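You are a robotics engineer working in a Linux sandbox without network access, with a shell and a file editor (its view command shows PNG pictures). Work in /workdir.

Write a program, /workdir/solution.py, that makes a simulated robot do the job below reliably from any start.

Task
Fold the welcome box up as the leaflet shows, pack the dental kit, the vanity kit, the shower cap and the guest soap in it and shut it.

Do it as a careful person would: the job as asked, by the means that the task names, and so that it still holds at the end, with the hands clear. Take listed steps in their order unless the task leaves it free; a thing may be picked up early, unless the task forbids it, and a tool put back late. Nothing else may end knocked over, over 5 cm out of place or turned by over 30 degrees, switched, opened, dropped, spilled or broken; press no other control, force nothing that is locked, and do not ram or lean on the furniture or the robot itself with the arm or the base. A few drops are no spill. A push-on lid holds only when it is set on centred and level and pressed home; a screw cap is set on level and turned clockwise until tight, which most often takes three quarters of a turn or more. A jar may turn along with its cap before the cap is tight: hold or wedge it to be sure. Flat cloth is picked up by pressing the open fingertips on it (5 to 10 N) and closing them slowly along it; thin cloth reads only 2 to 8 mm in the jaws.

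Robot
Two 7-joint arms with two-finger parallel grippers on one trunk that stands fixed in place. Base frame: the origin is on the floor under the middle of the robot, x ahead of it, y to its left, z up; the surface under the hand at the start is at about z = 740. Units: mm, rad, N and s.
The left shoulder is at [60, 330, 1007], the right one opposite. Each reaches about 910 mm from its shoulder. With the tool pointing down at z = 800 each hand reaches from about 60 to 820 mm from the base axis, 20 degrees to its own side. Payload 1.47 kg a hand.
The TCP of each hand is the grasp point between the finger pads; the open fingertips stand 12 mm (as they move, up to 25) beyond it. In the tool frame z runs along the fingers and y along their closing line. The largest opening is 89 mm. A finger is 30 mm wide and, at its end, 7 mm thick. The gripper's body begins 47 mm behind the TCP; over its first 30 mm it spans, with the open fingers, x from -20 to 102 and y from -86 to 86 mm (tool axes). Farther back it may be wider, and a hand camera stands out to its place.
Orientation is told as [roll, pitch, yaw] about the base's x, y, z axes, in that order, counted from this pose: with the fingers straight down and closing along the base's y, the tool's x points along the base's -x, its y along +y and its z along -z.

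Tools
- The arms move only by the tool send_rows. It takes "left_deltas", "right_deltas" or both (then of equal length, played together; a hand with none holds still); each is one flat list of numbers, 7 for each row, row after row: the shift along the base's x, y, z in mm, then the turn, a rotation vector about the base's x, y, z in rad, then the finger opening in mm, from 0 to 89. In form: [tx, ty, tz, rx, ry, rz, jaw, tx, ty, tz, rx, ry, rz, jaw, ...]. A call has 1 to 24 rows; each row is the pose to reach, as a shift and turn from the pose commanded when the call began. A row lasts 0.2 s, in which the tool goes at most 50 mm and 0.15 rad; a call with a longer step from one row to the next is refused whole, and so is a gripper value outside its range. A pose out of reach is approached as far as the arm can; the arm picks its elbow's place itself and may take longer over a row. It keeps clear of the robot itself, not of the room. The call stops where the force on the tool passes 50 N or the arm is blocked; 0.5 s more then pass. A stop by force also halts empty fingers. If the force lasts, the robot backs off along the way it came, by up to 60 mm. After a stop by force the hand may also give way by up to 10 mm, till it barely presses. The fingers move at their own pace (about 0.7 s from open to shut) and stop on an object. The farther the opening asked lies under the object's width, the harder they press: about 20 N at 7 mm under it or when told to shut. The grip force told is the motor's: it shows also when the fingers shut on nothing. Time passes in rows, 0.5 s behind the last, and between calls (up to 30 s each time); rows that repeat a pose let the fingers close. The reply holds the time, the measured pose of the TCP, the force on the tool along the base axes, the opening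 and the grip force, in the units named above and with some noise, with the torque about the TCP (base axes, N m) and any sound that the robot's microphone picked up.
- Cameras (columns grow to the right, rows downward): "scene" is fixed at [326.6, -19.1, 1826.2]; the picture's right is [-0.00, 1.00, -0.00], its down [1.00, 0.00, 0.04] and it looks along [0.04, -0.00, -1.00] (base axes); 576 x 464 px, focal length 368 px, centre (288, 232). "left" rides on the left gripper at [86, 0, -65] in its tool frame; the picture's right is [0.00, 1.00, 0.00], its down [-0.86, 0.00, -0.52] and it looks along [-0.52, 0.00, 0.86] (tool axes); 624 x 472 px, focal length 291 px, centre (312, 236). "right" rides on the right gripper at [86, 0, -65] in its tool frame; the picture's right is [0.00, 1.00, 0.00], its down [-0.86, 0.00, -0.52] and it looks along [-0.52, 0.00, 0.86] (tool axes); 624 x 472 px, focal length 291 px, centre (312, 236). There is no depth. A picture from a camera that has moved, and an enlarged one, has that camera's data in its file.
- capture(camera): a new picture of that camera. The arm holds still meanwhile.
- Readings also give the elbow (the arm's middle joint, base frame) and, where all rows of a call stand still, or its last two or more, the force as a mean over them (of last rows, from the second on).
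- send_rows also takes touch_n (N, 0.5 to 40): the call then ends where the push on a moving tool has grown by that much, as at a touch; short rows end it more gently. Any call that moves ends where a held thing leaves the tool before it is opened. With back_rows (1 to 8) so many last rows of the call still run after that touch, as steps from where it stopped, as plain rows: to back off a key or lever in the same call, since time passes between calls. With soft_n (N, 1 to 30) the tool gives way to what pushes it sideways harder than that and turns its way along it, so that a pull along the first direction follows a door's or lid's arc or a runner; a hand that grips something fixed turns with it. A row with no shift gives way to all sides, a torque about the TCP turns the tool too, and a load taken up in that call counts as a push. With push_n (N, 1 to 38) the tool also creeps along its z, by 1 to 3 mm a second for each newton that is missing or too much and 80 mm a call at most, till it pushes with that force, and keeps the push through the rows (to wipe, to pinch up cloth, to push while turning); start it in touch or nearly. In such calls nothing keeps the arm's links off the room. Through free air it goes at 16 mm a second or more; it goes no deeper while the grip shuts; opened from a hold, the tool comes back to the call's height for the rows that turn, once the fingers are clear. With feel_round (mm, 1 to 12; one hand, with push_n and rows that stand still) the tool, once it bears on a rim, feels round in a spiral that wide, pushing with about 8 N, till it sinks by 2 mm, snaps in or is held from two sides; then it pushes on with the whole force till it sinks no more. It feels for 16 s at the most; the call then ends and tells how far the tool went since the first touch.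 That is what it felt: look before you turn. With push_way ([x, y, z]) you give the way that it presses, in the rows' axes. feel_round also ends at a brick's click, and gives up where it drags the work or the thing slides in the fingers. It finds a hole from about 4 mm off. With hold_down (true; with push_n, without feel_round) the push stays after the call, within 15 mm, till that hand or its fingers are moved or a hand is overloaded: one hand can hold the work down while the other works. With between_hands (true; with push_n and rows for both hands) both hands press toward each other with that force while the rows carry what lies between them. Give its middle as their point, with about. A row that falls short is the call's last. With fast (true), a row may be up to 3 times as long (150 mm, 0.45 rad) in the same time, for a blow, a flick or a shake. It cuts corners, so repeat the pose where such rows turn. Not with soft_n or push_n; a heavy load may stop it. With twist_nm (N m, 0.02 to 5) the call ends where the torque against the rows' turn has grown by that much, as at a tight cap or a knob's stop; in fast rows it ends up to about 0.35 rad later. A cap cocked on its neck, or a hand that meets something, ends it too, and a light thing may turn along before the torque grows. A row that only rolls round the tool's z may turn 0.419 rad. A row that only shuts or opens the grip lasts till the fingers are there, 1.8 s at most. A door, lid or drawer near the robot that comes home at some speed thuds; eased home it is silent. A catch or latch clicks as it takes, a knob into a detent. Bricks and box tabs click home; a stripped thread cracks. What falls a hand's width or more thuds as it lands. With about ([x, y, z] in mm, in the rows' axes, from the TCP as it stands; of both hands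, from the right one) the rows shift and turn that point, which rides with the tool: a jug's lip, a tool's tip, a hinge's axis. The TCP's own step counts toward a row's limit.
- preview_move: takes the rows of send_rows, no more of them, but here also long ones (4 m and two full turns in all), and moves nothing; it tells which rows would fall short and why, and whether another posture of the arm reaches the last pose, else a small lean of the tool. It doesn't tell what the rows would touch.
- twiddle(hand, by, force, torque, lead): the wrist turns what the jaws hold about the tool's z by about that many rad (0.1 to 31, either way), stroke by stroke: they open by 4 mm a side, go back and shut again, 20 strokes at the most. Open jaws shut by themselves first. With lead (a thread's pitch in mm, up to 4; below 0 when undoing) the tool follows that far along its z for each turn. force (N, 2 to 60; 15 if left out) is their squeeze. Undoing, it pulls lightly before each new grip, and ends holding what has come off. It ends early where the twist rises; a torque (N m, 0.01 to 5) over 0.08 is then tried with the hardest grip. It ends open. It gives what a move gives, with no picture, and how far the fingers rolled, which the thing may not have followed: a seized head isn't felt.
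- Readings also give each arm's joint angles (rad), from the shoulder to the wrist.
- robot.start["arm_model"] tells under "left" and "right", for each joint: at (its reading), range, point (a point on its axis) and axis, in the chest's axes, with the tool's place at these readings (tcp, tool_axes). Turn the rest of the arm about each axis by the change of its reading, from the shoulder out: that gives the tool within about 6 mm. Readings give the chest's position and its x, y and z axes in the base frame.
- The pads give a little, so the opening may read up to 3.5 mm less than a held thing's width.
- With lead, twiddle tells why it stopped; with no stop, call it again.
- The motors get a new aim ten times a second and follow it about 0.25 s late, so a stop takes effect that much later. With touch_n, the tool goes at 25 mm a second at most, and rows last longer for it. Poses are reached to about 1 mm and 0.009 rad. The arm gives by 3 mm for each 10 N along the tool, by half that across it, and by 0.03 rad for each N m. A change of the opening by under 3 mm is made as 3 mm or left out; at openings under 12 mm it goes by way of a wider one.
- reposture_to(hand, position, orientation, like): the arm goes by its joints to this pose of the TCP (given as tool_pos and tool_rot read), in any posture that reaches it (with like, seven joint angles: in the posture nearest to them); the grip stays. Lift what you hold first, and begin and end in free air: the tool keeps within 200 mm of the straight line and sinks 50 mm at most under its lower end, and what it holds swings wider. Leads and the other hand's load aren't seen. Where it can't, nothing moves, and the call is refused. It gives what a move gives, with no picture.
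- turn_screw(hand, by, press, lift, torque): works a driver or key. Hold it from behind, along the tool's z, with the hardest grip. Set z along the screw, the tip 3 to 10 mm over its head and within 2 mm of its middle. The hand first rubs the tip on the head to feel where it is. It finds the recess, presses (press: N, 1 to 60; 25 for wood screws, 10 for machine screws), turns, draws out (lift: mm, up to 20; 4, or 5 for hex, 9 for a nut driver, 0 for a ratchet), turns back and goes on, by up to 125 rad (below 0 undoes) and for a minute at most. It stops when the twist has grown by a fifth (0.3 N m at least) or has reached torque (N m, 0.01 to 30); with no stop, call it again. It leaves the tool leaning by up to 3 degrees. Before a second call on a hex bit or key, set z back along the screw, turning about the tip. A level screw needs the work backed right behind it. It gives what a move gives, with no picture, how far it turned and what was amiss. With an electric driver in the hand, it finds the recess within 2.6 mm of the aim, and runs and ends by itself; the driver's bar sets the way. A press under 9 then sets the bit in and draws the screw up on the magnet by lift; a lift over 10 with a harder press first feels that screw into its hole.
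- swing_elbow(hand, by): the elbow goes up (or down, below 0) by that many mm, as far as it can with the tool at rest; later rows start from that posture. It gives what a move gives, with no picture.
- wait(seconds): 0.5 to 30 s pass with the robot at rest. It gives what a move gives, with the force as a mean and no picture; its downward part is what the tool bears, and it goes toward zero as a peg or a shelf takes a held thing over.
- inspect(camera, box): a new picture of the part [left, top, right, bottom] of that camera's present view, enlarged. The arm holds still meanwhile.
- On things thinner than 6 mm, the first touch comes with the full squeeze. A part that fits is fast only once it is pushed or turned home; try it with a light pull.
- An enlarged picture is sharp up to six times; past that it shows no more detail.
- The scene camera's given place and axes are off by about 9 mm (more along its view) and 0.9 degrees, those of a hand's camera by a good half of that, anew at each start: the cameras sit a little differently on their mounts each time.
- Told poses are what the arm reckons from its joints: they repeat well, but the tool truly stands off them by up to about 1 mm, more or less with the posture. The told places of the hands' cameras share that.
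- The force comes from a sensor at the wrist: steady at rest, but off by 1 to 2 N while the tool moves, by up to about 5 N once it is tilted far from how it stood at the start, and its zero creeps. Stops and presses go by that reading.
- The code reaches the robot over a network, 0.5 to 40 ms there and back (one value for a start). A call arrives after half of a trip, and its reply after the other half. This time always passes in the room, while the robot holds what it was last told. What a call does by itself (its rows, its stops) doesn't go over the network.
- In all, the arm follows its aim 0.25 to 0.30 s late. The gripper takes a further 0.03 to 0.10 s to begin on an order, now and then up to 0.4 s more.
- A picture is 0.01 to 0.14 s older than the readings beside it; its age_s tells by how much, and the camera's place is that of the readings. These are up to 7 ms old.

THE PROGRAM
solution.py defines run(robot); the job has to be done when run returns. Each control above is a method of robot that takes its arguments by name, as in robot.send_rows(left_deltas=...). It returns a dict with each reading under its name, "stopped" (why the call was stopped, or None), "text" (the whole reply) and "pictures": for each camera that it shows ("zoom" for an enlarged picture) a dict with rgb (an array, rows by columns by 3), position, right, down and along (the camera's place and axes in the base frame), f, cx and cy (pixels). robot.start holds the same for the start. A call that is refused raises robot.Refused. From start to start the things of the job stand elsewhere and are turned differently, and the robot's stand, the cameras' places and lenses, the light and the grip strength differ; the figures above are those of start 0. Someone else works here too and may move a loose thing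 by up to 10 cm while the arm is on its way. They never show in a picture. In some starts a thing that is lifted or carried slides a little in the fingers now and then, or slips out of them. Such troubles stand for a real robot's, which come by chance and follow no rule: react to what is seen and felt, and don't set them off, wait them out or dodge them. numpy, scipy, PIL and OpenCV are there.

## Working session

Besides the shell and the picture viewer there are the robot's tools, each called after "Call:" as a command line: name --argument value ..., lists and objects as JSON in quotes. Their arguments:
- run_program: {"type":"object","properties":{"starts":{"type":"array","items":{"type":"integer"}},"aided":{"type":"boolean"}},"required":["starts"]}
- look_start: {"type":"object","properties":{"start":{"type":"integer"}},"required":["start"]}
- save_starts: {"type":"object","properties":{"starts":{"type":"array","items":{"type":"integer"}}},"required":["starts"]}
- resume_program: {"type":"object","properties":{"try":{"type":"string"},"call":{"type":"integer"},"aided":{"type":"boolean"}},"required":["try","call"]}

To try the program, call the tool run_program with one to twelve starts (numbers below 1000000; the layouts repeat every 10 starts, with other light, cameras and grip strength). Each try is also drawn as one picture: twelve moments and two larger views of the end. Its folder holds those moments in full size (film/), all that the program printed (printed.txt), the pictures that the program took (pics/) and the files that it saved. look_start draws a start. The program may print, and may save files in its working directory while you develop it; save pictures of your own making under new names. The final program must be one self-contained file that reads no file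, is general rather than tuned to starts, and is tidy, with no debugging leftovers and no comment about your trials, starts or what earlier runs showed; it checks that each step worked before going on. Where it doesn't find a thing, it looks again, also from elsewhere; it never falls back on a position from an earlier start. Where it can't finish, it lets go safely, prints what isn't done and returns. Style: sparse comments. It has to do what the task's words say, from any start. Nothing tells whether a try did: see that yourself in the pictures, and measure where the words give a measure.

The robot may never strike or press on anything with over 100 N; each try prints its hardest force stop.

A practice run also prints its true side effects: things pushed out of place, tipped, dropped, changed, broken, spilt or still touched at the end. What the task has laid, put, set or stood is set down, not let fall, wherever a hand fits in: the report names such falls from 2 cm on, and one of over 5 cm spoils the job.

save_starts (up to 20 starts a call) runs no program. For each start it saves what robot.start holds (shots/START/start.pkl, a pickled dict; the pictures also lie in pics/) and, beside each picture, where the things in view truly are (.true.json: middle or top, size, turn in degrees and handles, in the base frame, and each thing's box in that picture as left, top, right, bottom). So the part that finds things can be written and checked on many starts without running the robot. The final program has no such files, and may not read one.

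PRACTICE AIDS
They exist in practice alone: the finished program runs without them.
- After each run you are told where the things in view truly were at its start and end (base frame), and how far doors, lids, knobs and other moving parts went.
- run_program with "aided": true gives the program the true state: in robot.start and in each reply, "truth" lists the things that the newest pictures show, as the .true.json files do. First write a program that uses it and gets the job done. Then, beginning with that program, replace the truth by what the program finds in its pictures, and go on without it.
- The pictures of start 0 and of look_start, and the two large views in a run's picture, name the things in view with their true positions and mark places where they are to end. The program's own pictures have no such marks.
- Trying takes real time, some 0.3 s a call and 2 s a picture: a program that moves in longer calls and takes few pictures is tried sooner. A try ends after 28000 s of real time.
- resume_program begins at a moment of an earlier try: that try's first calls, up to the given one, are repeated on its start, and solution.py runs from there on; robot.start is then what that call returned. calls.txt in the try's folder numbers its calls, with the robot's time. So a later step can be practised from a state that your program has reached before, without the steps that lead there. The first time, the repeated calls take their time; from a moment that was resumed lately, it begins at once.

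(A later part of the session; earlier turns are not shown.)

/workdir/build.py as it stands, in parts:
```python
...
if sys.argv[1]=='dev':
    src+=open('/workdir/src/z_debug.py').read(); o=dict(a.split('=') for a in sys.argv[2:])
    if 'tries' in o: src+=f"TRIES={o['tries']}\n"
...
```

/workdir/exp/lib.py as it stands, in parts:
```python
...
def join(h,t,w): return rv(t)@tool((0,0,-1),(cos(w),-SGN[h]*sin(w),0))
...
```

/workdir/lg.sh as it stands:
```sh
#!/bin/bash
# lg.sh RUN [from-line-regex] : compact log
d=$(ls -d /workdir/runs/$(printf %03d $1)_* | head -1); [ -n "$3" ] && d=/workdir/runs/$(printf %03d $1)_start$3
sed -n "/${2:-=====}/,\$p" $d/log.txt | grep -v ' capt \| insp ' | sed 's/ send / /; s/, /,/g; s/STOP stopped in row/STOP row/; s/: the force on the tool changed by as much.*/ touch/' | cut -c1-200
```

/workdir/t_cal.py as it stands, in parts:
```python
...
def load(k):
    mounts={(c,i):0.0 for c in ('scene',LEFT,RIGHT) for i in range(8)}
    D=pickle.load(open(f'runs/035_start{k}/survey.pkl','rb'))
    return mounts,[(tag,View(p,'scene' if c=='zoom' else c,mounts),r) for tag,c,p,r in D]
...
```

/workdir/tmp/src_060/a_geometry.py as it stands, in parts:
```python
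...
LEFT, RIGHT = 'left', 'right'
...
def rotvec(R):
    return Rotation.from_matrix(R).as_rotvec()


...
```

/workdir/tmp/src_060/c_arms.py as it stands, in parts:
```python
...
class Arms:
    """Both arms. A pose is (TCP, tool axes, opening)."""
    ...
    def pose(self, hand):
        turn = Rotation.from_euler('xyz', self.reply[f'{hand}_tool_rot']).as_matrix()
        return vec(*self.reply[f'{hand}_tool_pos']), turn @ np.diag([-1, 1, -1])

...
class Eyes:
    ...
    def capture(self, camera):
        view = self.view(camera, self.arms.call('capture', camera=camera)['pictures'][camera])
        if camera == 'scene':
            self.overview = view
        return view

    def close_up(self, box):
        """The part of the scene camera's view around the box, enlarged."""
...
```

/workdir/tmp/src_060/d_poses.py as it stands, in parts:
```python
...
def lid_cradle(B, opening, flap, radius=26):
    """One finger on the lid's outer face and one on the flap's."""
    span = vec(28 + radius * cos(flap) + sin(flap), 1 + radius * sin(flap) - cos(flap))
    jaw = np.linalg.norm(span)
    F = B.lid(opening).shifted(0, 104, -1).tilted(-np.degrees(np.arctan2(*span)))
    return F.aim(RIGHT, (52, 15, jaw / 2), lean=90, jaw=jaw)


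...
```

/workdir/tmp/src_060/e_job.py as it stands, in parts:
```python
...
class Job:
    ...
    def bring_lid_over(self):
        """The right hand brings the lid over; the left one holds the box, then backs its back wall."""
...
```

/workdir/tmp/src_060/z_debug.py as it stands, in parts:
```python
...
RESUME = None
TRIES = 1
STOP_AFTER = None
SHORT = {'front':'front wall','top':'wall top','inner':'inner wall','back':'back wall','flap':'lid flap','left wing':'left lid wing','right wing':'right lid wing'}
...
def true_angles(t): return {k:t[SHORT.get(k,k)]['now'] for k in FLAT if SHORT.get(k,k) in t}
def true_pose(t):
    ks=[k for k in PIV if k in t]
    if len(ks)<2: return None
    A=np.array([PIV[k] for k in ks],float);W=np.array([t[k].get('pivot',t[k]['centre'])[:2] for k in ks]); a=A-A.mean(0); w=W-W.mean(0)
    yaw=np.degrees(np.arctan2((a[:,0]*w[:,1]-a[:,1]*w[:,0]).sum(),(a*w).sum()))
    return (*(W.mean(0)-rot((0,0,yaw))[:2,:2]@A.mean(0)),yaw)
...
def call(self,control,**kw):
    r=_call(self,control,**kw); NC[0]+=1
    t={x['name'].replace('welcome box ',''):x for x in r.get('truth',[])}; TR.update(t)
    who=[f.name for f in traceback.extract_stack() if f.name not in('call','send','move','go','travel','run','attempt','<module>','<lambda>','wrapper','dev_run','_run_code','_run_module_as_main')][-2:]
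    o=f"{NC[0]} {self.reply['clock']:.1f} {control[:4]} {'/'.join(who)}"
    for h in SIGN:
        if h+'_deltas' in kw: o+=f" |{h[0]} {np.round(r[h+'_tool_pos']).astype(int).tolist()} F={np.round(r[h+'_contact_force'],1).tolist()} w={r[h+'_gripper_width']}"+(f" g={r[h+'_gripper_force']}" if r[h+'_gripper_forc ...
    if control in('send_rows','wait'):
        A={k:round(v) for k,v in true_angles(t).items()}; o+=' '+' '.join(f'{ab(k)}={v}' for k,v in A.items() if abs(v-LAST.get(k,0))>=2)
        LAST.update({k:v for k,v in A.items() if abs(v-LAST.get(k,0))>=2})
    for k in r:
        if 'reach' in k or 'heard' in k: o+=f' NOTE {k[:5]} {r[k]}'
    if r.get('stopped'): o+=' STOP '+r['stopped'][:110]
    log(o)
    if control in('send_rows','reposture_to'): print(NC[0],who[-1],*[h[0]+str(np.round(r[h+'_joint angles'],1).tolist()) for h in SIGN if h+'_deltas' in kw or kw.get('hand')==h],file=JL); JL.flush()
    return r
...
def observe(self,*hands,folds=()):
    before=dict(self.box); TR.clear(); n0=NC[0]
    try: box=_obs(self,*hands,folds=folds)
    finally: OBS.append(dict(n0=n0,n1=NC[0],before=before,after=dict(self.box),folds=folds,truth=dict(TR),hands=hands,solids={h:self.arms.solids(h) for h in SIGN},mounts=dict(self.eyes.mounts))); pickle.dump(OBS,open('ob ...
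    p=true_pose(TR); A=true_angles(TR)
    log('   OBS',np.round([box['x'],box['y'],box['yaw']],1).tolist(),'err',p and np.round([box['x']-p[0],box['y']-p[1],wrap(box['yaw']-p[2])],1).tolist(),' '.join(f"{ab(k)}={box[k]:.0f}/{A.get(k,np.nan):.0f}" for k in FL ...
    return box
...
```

Call:
run_program --starts '[48,50,55,52]' --aided true

```text
start 48: the program ran to its end; ended at 589 s after 383 calls; force stops 0; side effects: none; picture: runs/061_start48/film.png
truly, at the start (base frame, mm): welcome box middle [559.0, 17.0, 741.0], turned -61.0 degrees; dental kit middle [500.0, -188.0, 751.0], turned -123.0 degrees; welcome box inside top [560.0, 17.0, 742.0], turned -61.0 degrees; vanity kit middle [747.0, -275.0, 749.0], turned -32.0 degrees; shower cap middle [613.0, 306.0, 749.0], turned 28.0 degrees; guest soap middle [539.0, 389.0, 749.0], turned -73.0 degrees; welcome box left side middle [499.0, 123.0, 741.0], turned to -0.0 degrees (shut 90.0, open 0.0); welcome box left front ear middle [415.0, 76.0, 741.0], turned to -0.0 degrees (shut 90.0, open 0.0); welcome box inner wall middle [426.0, -58.0, 741.0], turned to 0.0 degrees (shut 90.0, open 0.0); welcome box wall top middle [451.0, -44.0, 741.0], turned to 0.0 degrees (shut 90.0, open 0.0); welcome box left back ear middle [583.0, 169.0, 741.0], turned to 0.0 degrees (shut 90.0, open 0.0); welcome box front wall middle [476.0, -30.0, 741.0], turned to -0.0 degrees (shut 90.0, open 0.0); welcome box right front ear middle [534.0, -137.0, 741.0], turned to -0.0 degrees (shut 90.0, open 0.0); welcome box left lid wing middle [671.0, 208.0, 741.0], turned to 0.0 degrees (shut 90.0, open 0.0); welcome box back wall middle [643.0, 63.0, 741.0], turned to -0.0 degrees (shut 90.0,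 open 0.0); welcome box right side middle [619.0, -90.0, 741.0], turned to -0.0 degrees (shut 90.0, open 0.0)
truly, at the end (base frame, mm): welcome box middle [456.0, -7.0, 741.0], turned -85.0 degrees; welcome box inside top [457.0, -7.0, 742.0], turned -85.0 degrees; welcome box right side middle [464.0, -103.0, 767.0], turned to 89.5 degrees (shut 90.0, open 0.0); welcome box right lid wing middle [466.0, -97.0, 771.0], turned to 93.6 degrees (shut 90.0, open 0.0); welcome box left side middle [448.0, 89.0, 767.0], turned to 89.5 degrees (shut 90.0, open 0.0); welcome box left lid wing middle [451.0, 84.0, 771.0], turned to 94.4 degrees (shut 90.0, open 0.0); welcome box lid middle [461.0, -6.0, 791.0], turned to 94.1 degrees (shut 90.0, open 0.0); welcome box wall top middle [389.0, -12.0, 793.0], turned to 89.3 degrees (shut 90.0, open 0.0); welcome box back wall middle [526.0, -1.0, 767.0], turned to 87.8 degrees (shut 90.0, open 0.0); welcome box lid flap middle [395.0, -12.0, 766.0], turned to 85.7 degrees (shut 90.0, open 0.0); welcome box inner wall middle [391.0, -12.0, 767.0], turned to 89.9 degrees (shut 90.0, open 0.0); welcome box front wall middle [386.0, -12.0, 767.0], turned to 89.5 degrees (shut 90.0, open 0.0)
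truly, parts that move: welcome box left side turns from 90 (shut) to 0 (open) degrees: -0 at the start, -0 to 139.4 on the way, 89.5 at the end; welcome box left front ear turns from 90 (shut) to 0 (open) degrees: -0 at the start, -3.8 to 159.7 on the way, 89.6 at the end; welcome box inner wall turns from 90 (shut) to 0 (open) degrees: 0 at the start, 0 to 103.6 on the way, 89.9 at the end; welcome box wall top turns from 90 (shut) to 0 (open) degrees: 0 at the start, 0 to 103.1 on the way, 89.3 at the end; welcome box left back ear turns from 90 (shut) to 0 (open) degrees: 0 at the start, -3.8 to 159.6 on the way, 89.6 at the end; welcome box front wall turns from 90 (shut) to 0 (open) degrees: -0 at the start, -0 to 90.6 on the way, 89.5 at the end; welcome box right front ear turns from 90 (shut) to 0 (open) degrees: -0 at the start, -8 to 158 on the way, 89.6 at the end; welcome box left lid wing turns from 90 (shut) to 0 (open) degrees: 0 at the start, 0 to 153.7 on the way, 94.4 at the end
Trying to pack the shower cap: the grip was lost.
end {'fro': 90, 'top': 89, 'inn': 90, 'bac': 88, 'lid': 94, 'fla': 86, 'RS': 90, 'RW': 94, 'RFE': 90, 'RBE': 90, 'LS': 90, 'LW': 94, 'LFE': 90, 'LBE': 90}

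start 50: the program ran to its end; ended at 528 s after 336 calls; force stops 0; side effects: none; picture: runs/061_start50/film.png
truly, at the start (base frame, mm): welcome box middle [432.0, -39.0, 741.0], turned -81.0 degrees; dental kit middle [541.0, -299.0, 749.0], turned 64.0 degrees; welcome box inside top [433.0, -39.0, 742.0], turned -81.0 degrees; vanity kit middle [386.0, -393.0, 749.0], turned -180.0 degrees; shower cap middle [618.0, 246.0, 749.0], turned 68.0 degrees; guest soap middle [347.0, 252.0, 749.0], turned 49.0 degrees; welcome box left lid wing middle [604.0, 100.0, 741.0], turned to 0.0 degrees (shut 90.0, open 0.0); welcome box left back ear middle [508.0, 95.0, 741.0], turned to 0.0 degrees (shut 90.0, open 0.0); welcome box left side middle [414.0, 82.0, 741.0], turned to 0.0 degrees (shut 90.0, open 0.0); welcome box lid middle [617.0, -11.0, 741.0], turned to -0.0 degrees (shut 90.0, open 0.0); welcome box back wall middle [526.0, -25.0, 741.0], turned to -0.0 degrees (shut 90.0, open 0.0); welcome box lid flap middle [704.0, 2.0, 741.0], turned to 0.0 degrees (shut 90.0, open 0.0); welcome box right front ear middle [354.0, -174.0, 741.0], turned to -0.0 degrees (shut 90.0, open 0.0); welcome box right side middle [450.0, -160.0, 741.0], turned to 0.0 degrees (shut 90.0, open 0.0); welcome box right back ear middle [544.0, -146.0, 741.0], turned to 0.0 degrees (shut 90.0, open 0.0); welcome box front wall middle [337.0, -53.0, 741.0], turned to -0.0 degrees (shut 90.0, open 0.0)
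truly, at the end (base frame, mm): welcome box middle [434.0, 0.0, 741.0], turned -87.0 degrees; welcome box inside top [435.0, 0.0, 742.0], turned -87.0 degrees; welcome box right lid wing middle [442.0, -91.0, 771.0], turned to 93.2 degrees (shut 90.0, open 0.0); welcome box right side middle [439.0, -96.0, 767.0], turned to 89.5 degrees (shut 90.0, open 0.0); welcome box left lid wing middle [432.0, 91.0, 771.0], turned to 94.3 degrees (shut 90.0, open 0.0); welcome box left side middle [429.0, 96.0, 767.0], turned to 89.5 degrees (shut 90.0, open 0.0); welcome box lid middle [440.0, 0.0, 791.0], turned to 93.9 degrees (shut 90.0, open 0.0); welcome box wall top middle [367.0, -4.0, 793.0], turned to 88.5 degrees (shut 90.0, open 0.0); welcome box back wall middle [505.0, 4.0, 767.0], turned to 87.8 degrees (shut 90.0, open 0.0); welcome box lid flap middle [373.0, -3.0, 767.0], turned to 86.0 degrees (shut 90.0, open 0.0); welcome box inner wall middle [369.0, -4.0, 768.0], turned to 90.7 degrees (shut 90.0, open 0.0); welcome box front wall middle [364.0, -4.0, 767.0], turned to 89.5 degrees (shut 90.0, open 0.0)
truly, parts that move: welcome box left lid wing turns from 90 (shut) to 0 (open) degrees: 0 at the start, 0 to 154.2 on the way, 94.3 at the end; welcome box left back ear turns from 90 (shut) to 0 (open) degrees: 0 at the start, -7.5 to 158.9 on the way, 89.6 at the end; welcome box left side turns from 90 (shut) to 0 (open) degrees: 0 at the start, 0 to 141.4 on the way, 89.5 at the end; welcome box lid turns from 90 (shut) to 0 (open) degrees: -0 at the start, -1.2 to 93.9 on the way, 93.9 at the end; welcome box back wall turns from 90 (shut) to 0 (open) degrees: -0 at the start, -2.7 to 90.5 on the way, 87.8 at the end; welcome box lid flap turns from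 90 (shut) to 0 (open) degrees: 0 at the start, 0 to 108.2 on the way, 86 at the end; welcome box right front ear turns from 90 (shut) to 0 (open) degrees: -0 at the start, -10 to 158.2 on the way, 89.6 at the end; welcome box right side turns from 90 (shut) to 0 (open) degrees: 0 at the start, 0 to 142.6 on the way, 89.5 at the end
end {'fro': 90, 'top': 88, 'inn': 91, 'bac': 88, 'lid': 94, 'fla': 86, 'RS': 90, 'RW': 93, 'RFE': 90, 'RBE': 90, 'LS': 90, 'LW': 94, 'LBE': 90}

start 55: the program ran to its end; ended at 591 s after 393 calls; force stops 1, the hardest at 50 N; side effects: none; picture: runs/061_start55/film.png
truly, at the start (base frame, mm): welcome box middle [653.0, 84.0, 741.0], turned 71.0 degrees; dental kit middle [479.0, -176.0, 749.0], turned -160.0 degrees; welcome box inside top [652.0, 84.0, 742.0], turned 71.0 degrees; vanity kit middle [625.0, -197.0, 749.0], turned -35.0 degrees; shower cap middle [620.0, 325.0, 749.0], turned 107.0 degrees; guest soap middle [487.0, 339.0, 749.0], turned -20.0 degrees; welcome box left back ear middle [524.0, -1.0, 741.0], turned to 0.0 degrees (shut 90.0, open 0.0); welcome box left lid wing middle [436.0, 39.0, 741.0], turned to 0.0 degrees (shut 90.0, open 0.0); welcome box lid flap middle [392.0, 172.0, 741.0], turned to 0.0 degrees (shut 90.0, open 0.0); welcome box left side middle [614.0, -32.0, 741.0], turned to 0.0 degrees (shut 90.0, open 0.0); welcome box right lid wing middle [508.0, 252.0, 741.0], turned to 0.0 degrees (shut 90.0, open 0.0); welcome box lid middle [475.0, 144.0, 741.0], turned to 0.0 degrees (shut 90.0, open 0.0); welcome box back wall middle [563.0, 115.0, 741.0], turned to -0.0 degrees (shut 90.0, open 0.0); welcome box left front ear middle [706.0, -62.0, 741.0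], turned to -0.0 degrees (shut 90.0, open 0.0); welcome box right back ear middle [602.0, 230.0, 741.0], turned to 0.0 degrees (shut 90.0, open 0.0); welcome box front wall middle [744.0, 53.0, 741.0], turned to -0.0 degrees (shut 90.0, open 0.0)
truly, at the end (base frame, mm): welcome box middle [334.0, -7.0, 741.0], turned -74.0 degrees; dental kit middle [380.0, 8.0, 751.0], turned 104.0 degrees; welcome box inside top [335.0, -7.0, 742.0], turned -74.0 degrees; vanity kit middle [338.0, -40.0, 751.0], turned -74.0 degrees; shower cap middle [337.0, -37.0, 769.0], turned 106.0 degrees; guest soap middle [318.0, 36.0, 751.0], turned 104.0 degrees; welcome box left lid wing middle [389.0, 103.0, 850.0], turned to 94.6 degrees (shut 90.0, open 0.0); welcome box right lid wing middle [438.0, -72.0, 850.0], turned to 93.7 degrees (shut 90.0, open 0.0); welcome box lid flap middle [414.0, 16.0, 925.0], turned to 53.6 degrees (shut 90.0, open 0.0); welcome box lid middle [433.0, 21.0, 846.0], turned to 41.9 degrees (shut 90.0, open 0.0); welcome box right side middle [360.0, -100.0, 767.0], turned to 89.4 degrees (shut 90.0, open 0.0); welcome box left back ear middle [381.0, 77.0, 767.0], turned to 89.1 degrees (shut 90.0, open 0.0); welcome box right back ear middle [418.0, -55.0, 767.0], turned to 89.1 degrees (shut 90.0, open 0.0); welcome box left side middle [308.0, 86.0, 767.0], turned to 89.4 degrees (shut 90.0, open 0.0); welcome box back wall middle [417.0, 17.0, 761.0], turned to 49.1 degrees (shut 90.0, open 0.0); welcome box wall top middle [269.0, -25.0, 793.0], turned to 88.9 degrees (shut 90.0, open 0.0)
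truly, parts that move: welcome box left back ear turns from 90 (shut) to 0 (open) degrees: 0 at the start, -7.7 to 157.7 on the way, 89.1 at the end; welcome box left lid wing turns from 90 (shut) to 0 (open) degrees: 0 at the start, 0 to 155 on the way, 94.6 at the end; welcome box lid flap turns from 90 (shut) to 0 (open) degrees: 0 at the start, 0 to 109.3 on the way, 53.6 at the end; welcome box left side turns from 90 (shut) to 0 (open) degrees: 0 at the start, 0 to 141.4 on the way, 89.4 at the end; welcome box right lid wing turns from 90 (shut) to 0 (open) degrees: 0 at the start, -5.9 to 157.6 on the way, 93.7 at the end; welcome box lid turns from 90 (shut) to 0 (open) degrees: 0 at the start, -1.1 to 78.2 on the way, 41.9 at the end; welcome box back wall turns from 90 (shut) to 0 (open) degrees: -0 at the start, -2.7 to 90.5 on the way, 49.1 at the end; welcome box left front ear turns from 90 (shut) to 0 (open) degrees: -0 at the start, -7.7 to 159.4 on the way, 89.6 at the end
Trying to shut the box: the box was not found.
Trying to shut the box: the box was not found.
Trying to shut the box: the box was not found.
Trying to shut the box: the box was not found.
Not done: shut the box
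end {'top': 89, 'bac': 49, 'lid': 42, 'fla': 54, 'RS': 89, 'RW': 94, 'RBE': 89, 'LS': 89, 'LW': 95, 'LBE': 89}

start 52: the program ran to its end; ended at 551 s after 339 calls; force stops 0; side effects: none; picture: runs/061_start52/film.png
truly, at the start (base frame, mm): welcome box middle [588.0, 59.0, 741.0], turned -149.0 degrees; dental kit middle [590.0, -317.0, 749.0], turned -55.0 degrees; welcome box inside top [588.0, 58.0, 742.0], turned -149.0 degrees; vanity kit middle [416.0, -156.0, 749.0], turned -4.0 degrees; shower cap middle [693.0, 366.0, 749.0], turned 111.0 degrees; guest soap middle [580.0, 298.0, 749.0], turned -32.0 degrees; welcome box inner wall middle [509.0, 189.0, 741.0], turned to -0.0 degrees (shut 90.0, open 0.0); welcome box wall top middle [523.0, 165.0, 741.0], turned to -0.0 degrees (shut 90.0, open 0.0); welcome box right front ear middle [434.0, 79.0, 741.0], turned to -0.0 degrees (shut 90.0, open 0.0); welcome box front wall middle [538.0, 141.0, 741.0], turned to -0.0 degrees (shut 90.0, open 0.0); welcome box right back ear middle [533.0, -85.0, 741.0], turned to 0.0 degrees (shut 90.0, open 0.0); welcome box right lid wing middle [591.0, -163.0, 741.0], turned to 0.0 degrees (shut 90.0, open 0.0); welcome box right side middle [484.0, -4.0, 741.0], turned to 0.0 degrees (shut 90.0, open 0.0); welcome box left front ear middle [642.0, 205.0, 741.0], turned to -0.0 degrees (shut 90.0, open 0.0); welcome box back wall middle [638.0, -23.0, 741.0], turned to -0.0 degrees (shut 90.0, open 0.0); welcome box lid middle [685.0, -101.0, 741.0], turned to 0.0 degrees (shut 90.0, open 0.0)
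truly, at the end (base frame, mm): welcome box right side middle [460.0, -100.0, 767.0], turned to 89.5 degrees (shut 90.0, open 0.0); welcome box right lid wing middle [462.0, -95.0, 770.0], turned to 92.9 degrees (shut 90.0, open 0.0); welcome box left side middle [446.0, 92.0, 767.0], turned to 89.5 degrees (shut 90.0, open 0.0); welcome box left lid wing middle [449.0, 87.0, 770.0], turned to 94.0 degrees (shut 90.0, open 0.0); welcome box lid middle [458.0, -4.0, 790.0], turned to 94.6 degrees (shut 90.0, open 0.0); welcome box wall top middle [386.0, -9.0, 793.0], turned to 90.2 degrees (shut 90.0, open 0.0); welcome box back wall middle [523.0, 1.0, 767.0], turned to 87.8 degrees (shut 90.0, open 0.0); welcome box inner wall middle [388.0, -9.0, 767.0], turned to 89.0 degrees (shut 90.0, open 0.0); welcome box lid flap middle [392.0, -8.0, 765.0], turned to 85.2 degrees (shut 90.0, open 0.0); welcome box front wall middle [383.0, -9.0, 767.0], turned to 89.5 degrees (shut 90.0, open 0.0)
truly, parts that move: welcome box inner wall turns from 90 (shut) to 0 (open) degrees: -0 at the start, -0 to 95.8 on the way, 89 at the end; welcome box wall top turns from 90 (shut) to 0 (open) degrees: -0 at the start, -0 to 103.3 on the way, 90.2 at the end; welcome box right front ear turns from 90 (shut) to 0 (open) degrees: -0 at the start, -8.7 to 157.4 on the way, 89.6 at the end; welcome box front wall turns from 90 (shut) to 0 (open) degrees: -0 at the start, -0 to 90.6 on the way, 89.5 at the end; welcome box right back ear turns from 90 (shut) to 0 (open) degrees: 0 at the start, -8.7 to 157.5 on the way, 89.6 at the end; welcome box right lid wing turns from 90 (shut) to 0 (open) degrees: 0 at the start, -5.6 to 157.3 on the way, 92.9 at the end; welcome box right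 side turns from 90 (shut) to 0 (open) degrees: 0 at the start, 0 to 141.9 on the way, 89.5 at the end; welcome box left front ear turns from 90 (shut) to 0 (open) degrees: -0 at the start, -7.1 to 161.2 on the way, 89.6 at the end
end {'fro': 90, 'top': 90, 'inn': 89, 'bac': 88, 'lid': 95, 'fla': 85, 'RS': 90, 'RW': 93, 'RFE': 90, 'RBE': 90, 'LS': 90, 'LW': 94, 'LFE': 90, 'LBE': 90}
```

```bash
cd /workdir && ./lg.sh 61 '===== 11' 55 | cut -c1-230 | head -50; tail -25 runs/061_start55/joints.txt
```

```text
===== 11 shut the box call 333
   OBS [459.1,7.8,-89.2] err [1.8,-0.2,-0.1] 
337 530.5 grip_front/approach |l [380,99,834] F=[-1.0,-0.3,0.2] w=32.0 
   OBS [458.8,7.7,-89.3] err [1.4,-0.3,-0.1] 
340 532.0 bring_lid_over/grip_front |l [391,72,790] F=[-1.0,-0.5,0.2] w=32.0 
341 533.3 grip_front/grip |l [391,72,791] F=[-1.0,-0.6,0.0] w=6.8 g=24.9 bac=34
342 534.4 bring_lid_over/grip_front |l [393,65,791] F=[-1.0,-0.8,0.0] w=6.8 g=25.4 
343 539.9 shut/bring_lid_over |r [574,-77,899] F=[0.4,0.4,-0.3] w=0.0 g=20.9 lid=4
344 542.4 shut/bring_lid_over |r [490,-76,919] F=[0.9,-0.5,1.2] w=46.1 lid=18 fla=67
345 543.5 bring_lid_over/grip |l [393,65,791] F=[-1.1,-0.4,0.0] w=17.7 
346 547.2 shut/bring_lid_over |l [555,18,794] F=[-0.6,-0.4,0.1] w=0.0 g=20.6 bac=90 lid=16 fla=70
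347 548.4 shut/bring_lid_over |l [546,17,796] F=[0.0,-0.2,0.4] w=0.0 g=20.4 fla=73
348 553.0 shut/bring_lid_over |r [414,-76,854] F=[-0.3,0.2,0.3] w=42.8 lid=64 fla=69
349 554.0 shut/tuck_flap |r [412,-77,848] F=[-0.4,0.0,0.5] w=38.8 lid=68 fla=71
350 554.9 shut/tuck_flap |r [413,-78,842] F=[-1.8,-0.4,0.6] w=33.2 lid=70 fla=91
351 556.4 shut/tuck_flap |r [409,-77,835] F=[-2.7,-1.5,5.1] w=33.2 g=3.6 fla=93
352 557.3 shut/tuck_flap |r [409,-77,835] F=[0.9,-3.1,19.6] w=32.5 g=7.5 
353 559.3 shut/tuck_flap |r [402,-75,830] F=[0.2,0.5,0.6] w=49.1 lid=78 fla=54
354 561.0 shut/tuck_flap |r [402,-176,854] F=[0.1,0.2,-0.1] w=49.1 bac=64 lid=45
355 562.1 shut/tuck_flap |l [560,18,872] F=[-0.7,-0.6,-0.2] w=0.0 g=20.3 bac=48 lid=47
356 563.8 shut |l [430,14,840] F=[-0.7,-0.4,0.4] w=0.0 g=19.8 bac=69 lid=52
357 565.5 shut |l [430,15,817] F=[-0.4,-0.3,0.9] w=0.0 g=20.9 
358 569.0 wait shut/wait 
359 570.3 shut |l [430,15,834] F=[-0.6,-0.3,0.4] w=0.0 g=20.5 bac=66
360 575.6 shut/stand_back |r [476,-242,961] F=[0.3,0.0,0.1] w=88.7 |l [490,254,962] F=[-0.9,-0.3,0.2] w=88.4 bac=49 lid=42
361 577.1 shut/stand_back |r [490,-255,961] F=[0.1,-0.1,-0.5] w=88.7 
362 580.8 repo unwind/swing_to
368 582.6 draw_back/stand_back |r [490,-255,961] F=[0.3,0.3,-0.2] w=88.7 
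369 583.3 draw_back/stand_back |l [490,254,961] F=[-0.7,-0.2,0.3] w=88.4 
375 585.1 draw_back/stand_back |r [490,-255,961] F=[0.2,0.1,-0.2] w=88.7 
376 585.8 draw_back/stand_back |l [489,254,962] F=[-1.0,-0.3,0.2] w=88.4 
382 587.6 draw_back/stand_back |r [491,-254,962] F=[0.6,0.3,-0.2] w=88.7 
383 588.3 draw_back/stand_back |l [490,254,961] F=[-0.7,-0.4,0.1] w=88.4 
389 590.1 draw_back/stand_back |r [490,-255,961] F=[0.6,0.4,0.1] w=88.7 
390 590.9 draw_back/stand_back |l [490,254,961] F=[-0.7,-0.3,0.2] w=88.4 
END {'top': 89,'bac': 49,'lid': 42,'fla': 54,'RS': 89,'RW': 94,'RBE': 89,'LS': 89,'LW': 95,'LBE': 89} {'dental kit': ([-8.0,-80.0,11.0],0),'vanity kit': ([40.0,-122.0,11.0],0),'shower cap': ([37.0,-12
345 grip l[0.6, 0.1, 0.0, 2.5, 1.3, 0.5, 1.0]
346 bring_lid_over l[0.5, 0.7, -0.0, 1.6, 0.5, 1.0, 1.7]
347 bring_lid_over l[0.5, 0.6, -0.0, 1.7, 0.5, 1.0, 1.7]
348 bring_lid_over r[-0.5, 0.6, 0.5, 2.4, 1.5, 1.3, -3.1]
349 tuck_flap r[-1.1, 1.0, 1.1, 2.5, 1.1, 0.8, -3.1]
350 tuck_flap r[-1.2, 1.3, 1.2, 2.5, 0.8, 0.6, -3.1]
351 tuck_flap r[-1.3, 1.4, 1.2, 2.5, 0.6, 0.5, -3.1]
352 tuck_flap r[-1.3, 1.4, 1.2, 2.5, 0.6, 0.5, -3.0]
353 tuck_flap r[-1.3, 1.4, 1.2, 2.5, 0.6, 0.5, -2.5]
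354 tuck_flap r[-1.5, 1.2, 1.1, 2.5, 0.5, 0.8, -2.4]
355 tuck_flap l[0.5, 0.6, -0.1, 1.6, 0.5, 1.2, 1.7]
356 shut l[0.7, 0.2, -0.1, 2.3, 0.3, 0.6, 2.0]
357 shut l[0.7, 0.2, -0.0, 2.3, 0.3, 0.6, 2.0]
359 shut l[0.7, 0.2, -0.1, 2.3, 0.3, 0.6, 2.0]
360 stand_back r[-2.3, 0.2, 2.3, 2.3, 0.5, 1.0, 0.8] l[0.4, -0.1, -0.4, 2.2, 0.4, 1.1, 1.4]
361 stand_back r[-2.3, 0.2, 2.4, 2.2, 0.3, 1.0, 1.5]
362 swing_to r[0.2, -0.1, -0.2, 2.2, 0.4, 1.1, 1.4]
368 stand_back r[0.2, -0.1, -0.2, 2.2, 0.4, 1.1, 1.4]
369 stand_back l[0.4, -0.1, -0.4, 2.2, 0.4, 1.1, 1.4]
375 stand_back r[0.2, -0.1, -0.2, 2.2, 0.4, 1.1, 1.4]
376 stand_back l[0.4, -0.1, -0.4, 2.2, 0.3, 1.1, 1.4]
382 stand_back r[0.2, -0.1, -0.2, 2.2, 0.4, 1.1, 1.4]
383 stand_back l[0.4, -0.1, -0.4, 2.2, 0.3, 1.1, 1.4]
389 stand_back r[0.2, -0.1, -0.2, 2.2, 0.4, 1.1, 1.4]
390 stand_back l[0.4, -0.1, -0.4, 2.2, 0.4, 1.1, 1.4]
```

View /workdir/runs/061_start55/film.png

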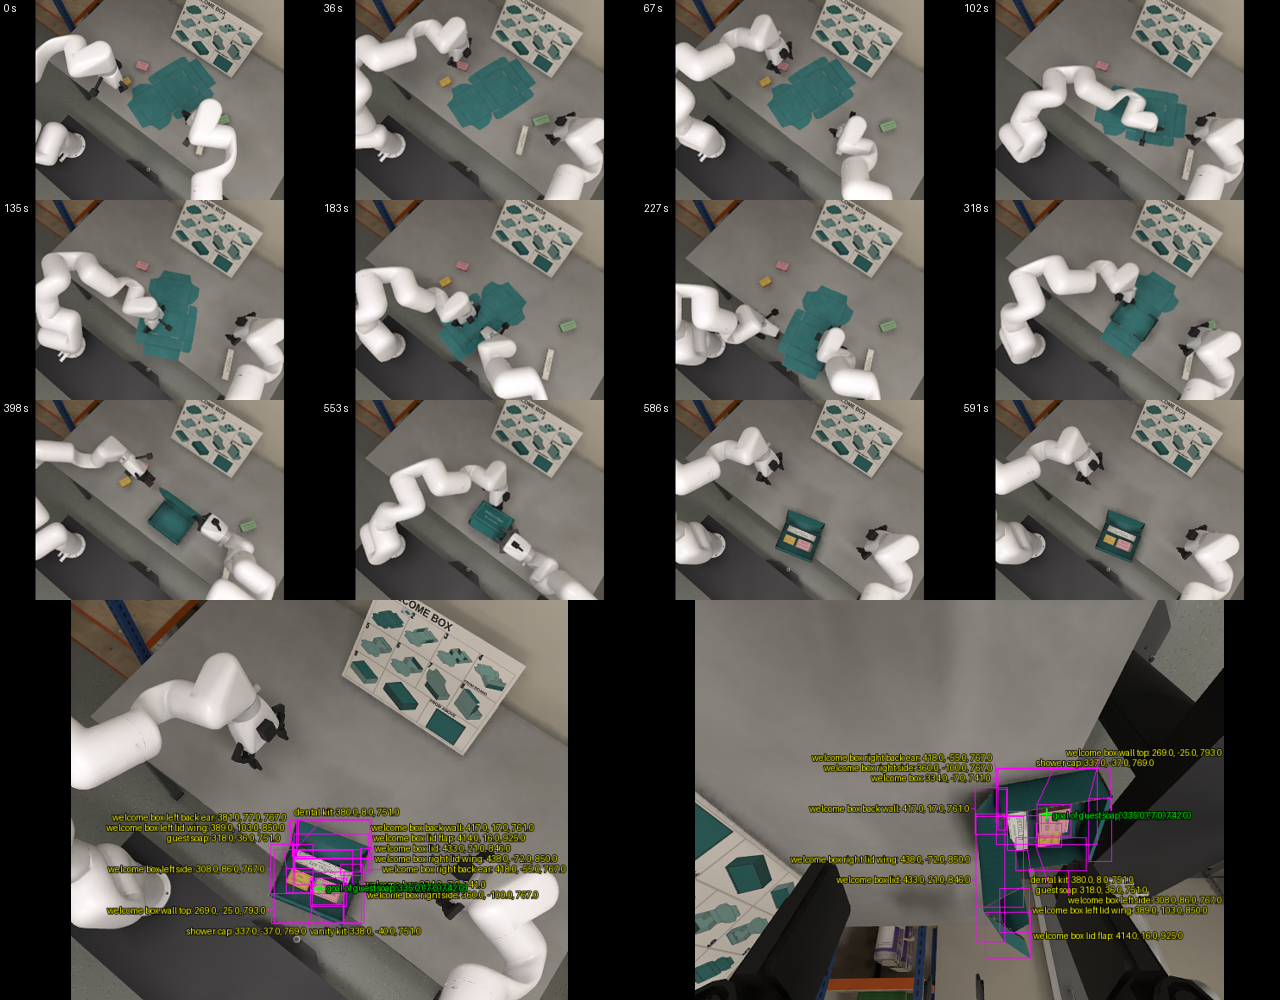

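```bash
cd /workdir && for s in 48 50 52; do ./lg.sh 61 '===== 11' $s | cut -c1-150 | grep -E "OBS|bring_lid_over \|r|tuck_flap \|r" | head -11;  grep -E "bring_lid_over r|tuck_flap r" runs/061_start$s/joints.txt | head -8 | cut -d' ' -f3- | tr '\n' ' '; echo; done; grep -E "bring_lid_over r|tuck_flap r" runs/061_start55/joints.txt | head -4; grep -B2 -A3 STOP runs/061_start55/log.txt | grep -B2 -A3 -v "as much" | grep -B2 -A2 "50 N\|passed\|limit" | cut -c1-220
```

```text
   OBS [457.5,4.0,-89.9] err [-0.2,1.0,-0.2] 
   OBS [457.8,5.2,-90.2] err [0.2,2.4,-0.5] 
358 546.9 shut/bring_lid_over |r [575,-76,899] F=[0.2,-0.2,0.8] w=0.0 g=16.4 lid=4
359 549.4 shut/bring_lid_over |r [491,-75,918] F=[0.3,0.2,1.7] w=45.5 lid=17 fla=69
363 560.1 shut/bring_lid_over |r [414,-76,854] F=[-0.6,-0.6,1.7] w=43.1 lid=62 fla=77
364 562.4 shut/tuck_flap |r [413,-76,847] F=[-1.2,-0.5,1.4] w=39.2 lid=66 fla=80
365 563.3 shut/tuck_flap |r [414,-77,841] F=[-2.3,-1.1,1.6] w=32.3 lid=69 fla=100
366 564.2 shut/tuck_flap |r [410,-77,833] F=[-1.8,-1.0,1.5] w=32.3 lid=72
367 565.1 shut/tuck_flap |r [409,-77,828] F=[-2.0,-0.1,1.6] w=30.4 lid=75
368 567.2 shut/tuck_flap |r [404,-75,830] F=[-0.4,0.1,1.4] w=49.3 bac=87 lid=82 fla=94
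369 569.0 shut/tuck_flap |r [404,-175,855] F=[-0.2,-0.1,0.8] w=49.3 
r[0.1, 0.7, -0.1, 1.9, 1.6, 1.6, -1.0] r[0.1, 0.4, -0.1, 2.2, 1.6, 1.6, -2.0] r[0.4, 0.5, -0.3, 2.4, 1.7, 1.7, -3.1] r[1.3, 1.4, -1.2, 2.5, 2.5, 2.6, -2.7] r[1.3, 1.4, -1.2, 2.5, 2.6, 2.6, -2.9] r[1.3, 1.4, -1.1, 2.5, 2.6, 2.6, -3.0] r[1.3, 1.4, -1.1, 2.5, 2.6, 2.6, -3.0] r[1.3, 1.3, -1.1, 2.5, 2.4, 2.6, -2.6] 
   OBS [435.8,12.7,-90.0] err [-0.9,0.7,-0.3] 
   OBS [436.2,12.9,-90.0] err [-0.4,0.9,-0.2] 
310 482.5 shut/bring_lid_over |r [555,-76,898] F=[-0.1,3.0,2.2] w=0.0 g=23.2 lid=4
311 485.1 shut/bring_lid_over |r [470,-75,918] F=[-0.1,3.5,3.0] w=46.0 lid=18 fla=67
315 497.9 shut/bring_lid_over |r [394,-76,853] F=[-0.8,3.3,2.9] w=43.2 lid=63
316 498.8 shut/tuck_flap |r [393,-76,847] F=[-1.7,3.5,3.3] w=39.2 lid=66 fla=80
317 499.8 shut/tuck_flap |r [393,-77,842] F=[-2.9,2.7,3.1] w=32.4 lid=68 fla=101
318 500.7 shut/tuck_flap |r [390,-77,832] F=[-2.2,2.9,3.0] w=32.4 lid=72
319 501.6 shut/tuck_flap |r [389,-78,827] F=[-2.0,1.8,3.1] w=30.4 lid=75
320 503.7 shut/tuck_flap |r [383,-75,830] F=[-0.8,3.6,3.0] w=49.2 bac=87 lid=82 fla=94
321 505.4 shut/tuck_flap |r [383,-175,854] F=[-0.2,3.7,2.3] w=49.6 
r[0.1, 0.6, -0.1, 2.0, 1.6, 1.6, -1.0] r[0.2, 0.4, -0.2, 2.3, 1.6, 1.6, -2.0] r[-1.4, 1.5, 1.2, 2.6, 0.5, 0.4, -2.5] r[-1.4, 1.5, 1.2, 2.6, 0.4, 0.4, -2.6] r[-1.4, 1.5, 1.2, 2.6, 0.3, 0.4, -2.7] r[-1.4, 1.6, 1.1, 2.6, 0.2, 0.4, -2.8] r[-1.4, 1.6, 1.1, 2.6, 0.2, 0.4, -2.7] r[-1.4, 1.5, 1.1, 2.6, 0.4, 0.4, -2.4] 
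   OBS [453.8,20.2,-85.8] err [0.8,0.9,-0.5] LFE=99/90
   OBS [454.2,20.3,-85.8] err [1.2,1.1,-0.6] LFE=99/90
314 507.6 shut/bring_lid_over |r [575,-76,899] F=[-1.2,1.4,3.3] w=0.0 g=20.4 lid=4
315 510.1 shut/bring_lid_over |r [490,-75,918] F=[-1.2,1.5,4.2] w=46.0 lid=18 fla=68
319 520.9 shut/bring_lid_over |r [414,-76,854] F=[-2.4,1.1,4.3] w=43.1 lid=62 fla=77
320 523.2 shut/tuck_flap |r [413,-76,847] F=[-2.5,1.8,3.8] w=39.6 lid=67 fla=82
321 524.2 shut/tuck_flap |r [413,-77,842] F=[-3.4,0.6,4.4] w=32.8 bac=88 lid=70 fla=99
322 525.2 shut/tuck_flap |r [411,-77,833] F=[-3.3,0.8,4.3] w=32.8 lid=74 fla=102
323 526.2 shut/tuck_flap |r [409,-77,828] F=[-3.8,0.8,4.5] w=30.4 lid=77 fla=100
324 528.3 shut/tuck_flap |r [403,-75,830] F=[-1.6,1.3,3.3] w=49.3 lid=82 fla=94
325 530.2 shut/tuck_flap |r [403,-175,855] F=[-1.7,1.8,3.1] w=49.3 
r[0.1, 0.7, -0.1, 1.9, 1.6, 1.6, -1.0] r[0.1, 0.4, -0.1, 2.2, 1.6, 1.6, -2.0] r[0.4, 0.5, -0.3, 2.4, 1.7, 1.7, -3.1] r[1.3, 1.4, -1.2, 2.5, 2.6, 2.6, -2.7] r[1.3, 1.4, -1.2, 2.5, 2.6, 2.6, -2.9] r[1.3, 1.4, -1.1, 2.5, 2.6, 2.6, -3.0] r[1.3, 1.4, -1.1, 2.5, 2.6, 2.6, -2.9] r[1.3, 1.3, -1.1, 2.5, 2.5, 2.6, -2.6] 
343 bring_lid_over r[-0.1, 0.7, 0.1, 1.9, 1.6, 1.5, -1.0]
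344 bring_lid_over r[-0.1, 0.4, 0.1, 2.2, 1.6, 1.5, -2.0]
348 bring_lid_over r[-0.5, 0.6, 0.5, 2.4, 1.5, 1.3, -3.1]
349 tuck_flap r[-1.1, 1.0, 1.1, 2.5, 1.1, 0.8, -3.1]
96 160.4 capt observe/capture
   OBS [414.0, 53.4, -96.8] err [1.8, -0.2, 0.1] 
97 162.1 send slide_to/drag |l [423, 121, 755] F=[-0.7, 0.4, 3.2] w=89.6  STOP stopped in row 4 (left hand): the force on the tool passed its limit at 50 N (the readings are from after the 
98 163.0 send stand_back/lift |l [422, 122, 823] F=[-0.8, 0.2, -0.3] w=88.7 
99 165.1 send drag/stand_back |l [456, 254, 962] F=[-1.0, 0.4, -0.3] w=88.7 
```

```bash
cd /workdir && for s in 30 33 39; do ./lg.sh 55 '===== 11' $s | cut -c1-150 | grep -E "OBS|\|r" | head -11; done; python3 - <<'E'
import pickle
d=pickle.load(open('/workdir/shots/0/start.pkl','rb')) if __import__('os').path.exists('/workdir/shots/0/start.pkl') else None
print([ (j['range']) for j in d['arm_model']['right']['joints']] if d and 'joints' in d['arm_model']['right'] else d['arm_model']['right'].keys())
E
```

```text
   OBS [428.3,17.6,-88.2] err [0.7,-0.4,-0.2] 
307 489.1 shut/tuck_lid |r [575,-54,887] F=[0.2,-0.4,0.0] w=0.0 g=19.4 lid=3
308 489.8 shut/tuck_lid |r [546,-55,899] F=[0.4,0.0,0.1] w=0.0 g=19.6 
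309 492.4 shut/tuck_lid |r [461,-56,918] F=[0.7,0.1,0.7] w=46.0 lid=17 fla=69
312 502.1 shut/tuck_lid |r [384,-60,854] F=[-0.6,0.3,1.1] w=43.1 lid=61 fla=82
314 506.1 shut/tuck_lid |r [384,-60,847] F=[-1.1,-0.2,1.2] w=38.5 lid=67 fla=87
315 507.1 shut/tuck_lid |r [384,-61,841] F=[-2.0,-0.7,1.4] w=32.8 bac=87 lid=71 fla=103
316 508.0 shut/tuck_lid |r [381,-61,833] F=[-2.0,-1.1,1.2] w=32.8 lid=75 fla=106
317 508.9 shut/tuck_lid |r [379,-61,827] F=[-1.6,-0.3,1.5] w=30.4 lid=78 fla=103
318 511.0 shut/tuck_lid |r [374,-59,829] F=[0.3,-0.1,0.4] w=49.5 lid=81 fla=94
319 512.5 shut/tuck_lid |r [376,-159,854] F=[-0.1,0.5,0.5] w=49.5 
   OBS [468.4,29.2,-86.1] err [-0.3,-0.1,0.0] top=95/87
290 457.0 shut/tuck_lid |r [617,-37,887] F=[-1.9,-2.4,-1.6] w=0.0 g=22.2 lid=3
291 457.8 shut/tuck_lid |r [588,-39,898] F=[-2.3,-2.2,-1.4] w=0.0 g=22.5 
292 460.3 shut/tuck_lid |r [504,-44,918] F=[-2.1,-2.1,-1.1] w=46.0 lid=18 fla=68
295 467.8 shut/tuck_lid |r [428,-50,854] F=[-2.5,-2.7,-1.1] w=43.2 lid=62 fla=74
297 473.6 shut/tuck_lid |r [427,-50,848] F=[-3.8,-2.8,-0.6] w=39.6 bac=88 lid=68 fla=82
298 474.5 shut/tuck_lid |r [427,-51,841] F=[-4.2,-3.4,-0.8] w=32.8 bac=86 lid=72 fla=101
299 475.5 shut/tuck_lid |r [424,-50,833] F=[-4.2,-3.3,-1.1] w=32.8 lid=76 RBE=89 LBE=89
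300 476.4 shut/tuck_lid |r [422,-51,828] F=[-3.6,-2.7,-0.4] w=30.4 lid=78
301 478.4 shut/tuck_lid |r [417,-49,829] F=[-2.3,-2.4,-1.6] w=49.6 lid=82 fla=94
302 480.7 shut/tuck_lid |r [423,-148,854] F=[-2.7,-2.1,-1.5] w=49.6 
   OBS [489.4,3.7,-88.0] err [-2.0,0.7,-0.1] 
281 444.5 shut/tuck_lid |r [608,-68,898] F=[-0.6,-2.1,-0.5] w=0.0 g=20.3 lid=4
282 447.1 shut/tuck_lid |r [522,-69,918] F=[-0.5,-2.1,-0.2] w=46.5 lid=18 fla=69
285 455.9 shut/tuck_lid |r [447,-73,854] F=[-1.1,-1.8,0.0] w=43.7 lid=62 fla=75
287 459.8 shut/tuck_lid |r [446,-73,848] F=[-2.3,-2.2,-0.1] w=38.4 bac=87 lid=68 fla=85
288 460.8 shut/tuck_lid |r [445,-74,842] F=[-3.1,-2.9,0.3] w=32.9 lid=72 fla=100 LBE=89
289 461.7 shut/tuck_lid |r [443,-75,833] F=[-2.8,-3.4,0.2] w=32.9 lid=76 fla=103
290 462.7 shut/tuck_lid |r [441,-75,827] F=[-2.5,-2.5,0.2] w=30.8 lid=78 fla=101
291 464.8 shut/tuck_lid |r [435,-72,830] F=[-1.0,-2.2,0.1] w=49.7 lid=82 fla=94
292 467.1 shut/tuck_lid |r [440,-172,854] F=[-0.7,-2.3,-0.4] w=49.7 
298 483.1 shut/stand_back |r [504,-237,962] F=[-0.4,-1.4,0.1] w=88.8 |l [519,254,962] F=[0.5,0.6,0.1] w=88.8 
dict_keys(['at', 'range', 'point', 'axis', 'slides', 'tcp', 'tool_axes'])
```

```bash
cd /workdir && python3 - <<'E'
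p='src/z_debug.py'; s=open(p).read()
s=s.replace("""    for k in r:
        if 'reach' in k""","""        p=true_pose(t)
        if FINE and p: o+=f' BOX={np.round(p,1).tolist()} '+'/'.join(str(true_angles(t).get(k)) for k in('back','lid','flap'))
        if FINE and 'right_deltas' in kw: o+=' j7=%.2f'%r['right_joint angles'][6]; R0=self.goal[RIGHT][1]; o+=' rot=%.3f'%np.linalg.norm(rotvec(self.pose(RIGHT)[1]@(Rotation.from_rotvec(kw['right_deltas'][-4:-1]).as_matrix()@R0).T))
    for k in r:
        if 'reach' in k""").replace("TRIES = 1","TRIES = 1\nFINE = 0")
open(p,'w').write(s)
E
cat > tmp/x3.py <<'E'
FINE=1
_go=Arms.go
def go(self,hand,*poses,**kw):
    if 'touch_n' in kw and len(poses)==5:
        return any(_go(self,hand,p,**kw) for p in poses)
    return _go(self,hand,*poses,**kw)
Arms.go=go
def shut(self):
    self.observe(LEFT, RIGHT); self.bring_lid_over()
    arms,B=self.arms,self.B
    for stage in ((154, 92), (156, 110)): arms.go(RIGHT, lid_cradle(B, *stage), least=2)
    self.eyes.close_up(self.box); self.eyes.capture(RIGHT); self.eyes.capture(LEFT)
Job.shut=shut
E
./build.py dev resume=061_start55:11 extra=tmp/x3.py
```

```text
resume try 061_start55 call 333
```

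Call:
resume_program --try "061_start55" --call 333 --aided true

```text
start 55: the program ran to its end; ended at 535 s after 11 calls; force stops 0; side effects: none; picture: runs/062_start55/film.png
truly, at the start (base frame, mm): welcome box middle [653.0, 84.0, 741.0], turned 71.0 degrees; dental kit middle [479.0, -176.0, 749.0], turned -160.0 degrees; welcome box inside top [652.0, 84.0, 742.0], turned 71.0 degrees; vanity kit middle [625.0, -197.0, 749.0], turned -35.0 degrees; shower cap middle [620.0, 325.0, 749.0], turned 107.0 degrees; guest soap middle [487.0, 339.0, 749.0], turned -20.0 degrees; welcome box left back ear middle [524.0, -1.0, 741.0], turned to 0.0 degrees (shut 90.0, open 0.0); welcome box left lid wing middle [436.0, 39.0, 741.0], turned to 0.0 degrees (shut 90.0, open 0.0); welcome box lid flap middle [392.0, 172.0, 741.0], turned to 0.0 degrees (shut 90.0, open 0.0); welcome box left side middle [614.0, -32.0, 741.0], turned to 0.0 degrees (shut 90.0, open 0.0); welcome box right lid wing middle [508.0, 252.0, 741.0], turned to 0.0 degrees (shut 90.0, open 0.0); welcome box lid middle [475.0, 144.0, 741.0], turned to 0.0 degrees (shut 90.0, open 0.0); welcome box back wall middle [563.0, 115.0, 741.0], turned to -0.0 degrees (shut 90.0, open 0.0); welcome box left front ear middle [706.0, -62.0, 741.0], turned to -0.0 degrees (shut 90.0, open 0.0); welcome box right back ear middle [602.0, 230.0, 741.0], turned to 0.0 degrees (shut 90.0, open 0.0); welcome box front wall middle [744.0, 53.0, 741.0], turned to -0.0 degrees (shut 90.0, open 0.0)
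truly, at the end (base frame, mm): welcome box middle [458.0, -32.0, 741.0], turned -92.0 degrees; dental kit middle [498.0, 11.0, 752.0], turned 92.0 degrees; welcome box inside top [459.0, -32.0, 742.0], turned -92.0 degrees; vanity kit middle [445.0, -27.0, 751.0], turned -89.0 degrees; shower cap middle [445.0, -24.0, 769.0], turned 91.0 degrees; guest soap middle [444.0, 53.0, 752.0], turned 91.0 degrees; welcome box right side middle [454.0, -154.0, 741.0], turned to 0.6 degrees (shut 90.0, open 0.0); welcome box right back ear middle [548.0, -157.0, 741.0], turned to 0.1 degrees (shut 90.0, open 0.0); welcome box right front ear middle [357.0, -150.0, 741.0], turned to 0.1 degrees (shut 90.0, open 0.0); welcome box left side middle [462.0, 90.0, 741.0], turned to 0.0 degrees (shut 90.0, open 0.0); welcome box left back ear middle [557.0, 86.0, 741.0], turned to 0.1 degrees (shut 90.0, open 0.0); welcome box right lid wing middle [645.0, -151.0, 741.0], turned to 0.1 degrees (shut 90.0, open 0.0); welcome box left front ear middle [366.0, 93.0, 741.0], turned to 0.1 degrees (shut 90.0, open 0.0); welcome box back wall middle [553.0, -35.0, 741.0], turned to 0.0 degrees (shut 90.0, open 0.0); welcome box left lid wing middle [653.0, 74.0, 741.0], turned to 0.1 degrees (shut 90.0, open 0.0); welcome box front wall middle [362.0, -29.0, 742.0], turned to 1.8 degrees (shut 90.0, open 0.0)
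truly, parts that move: welcome box left back ear turns from 90 (shut) to 0 (open) degrees: 0 at the start, 0 to 0.1 on the way, 0.1 at the end; welcome box left lid wing turns from 90 (shut) to 0 (open) degrees: 0 at the start, 0 to 0.1 on the way, 0.1 at the end; welcome box lid flap turns from 90 (shut) to 0 (open) degrees: 0 at the start, 0 to 0 on the way, 0 at the end; welcome box left side turns from 90 (shut) to 0 (open) degrees: 0 at the start, 0 to 0.2 on the way, 0 at the end; welcome box right lid wing turns from 90 (shut) to 0 (open) degrees: 0 at the start, 0 to 0.1 on the way, 0.1 at the end; welcome box lid turns from 90 (shut) to 0 (open) degrees: 0 at the start, 0 to 0 on the way, -0 at the end; welcome box back wall turns from 90 (shut) to 0 (open) degrees: -0 at the start, -0 to 0.1 on the way, 0 at the end; welcome box left front ear turns from 90 (shut) to 0 (open) degrees: -0 at the start, -0 to 0.2 on the way, 0.1 at the end
Trying to shut the box: the box was not found.
Not done: shut the box
end {'fro': 2, 'bac': 0, 'RS': 1, 'RW': 0, 'RFE': 0, 'RBE': 0, 'LS': 0, 'LW': 0, 'LFE': 0, 'LBE': 0}
```

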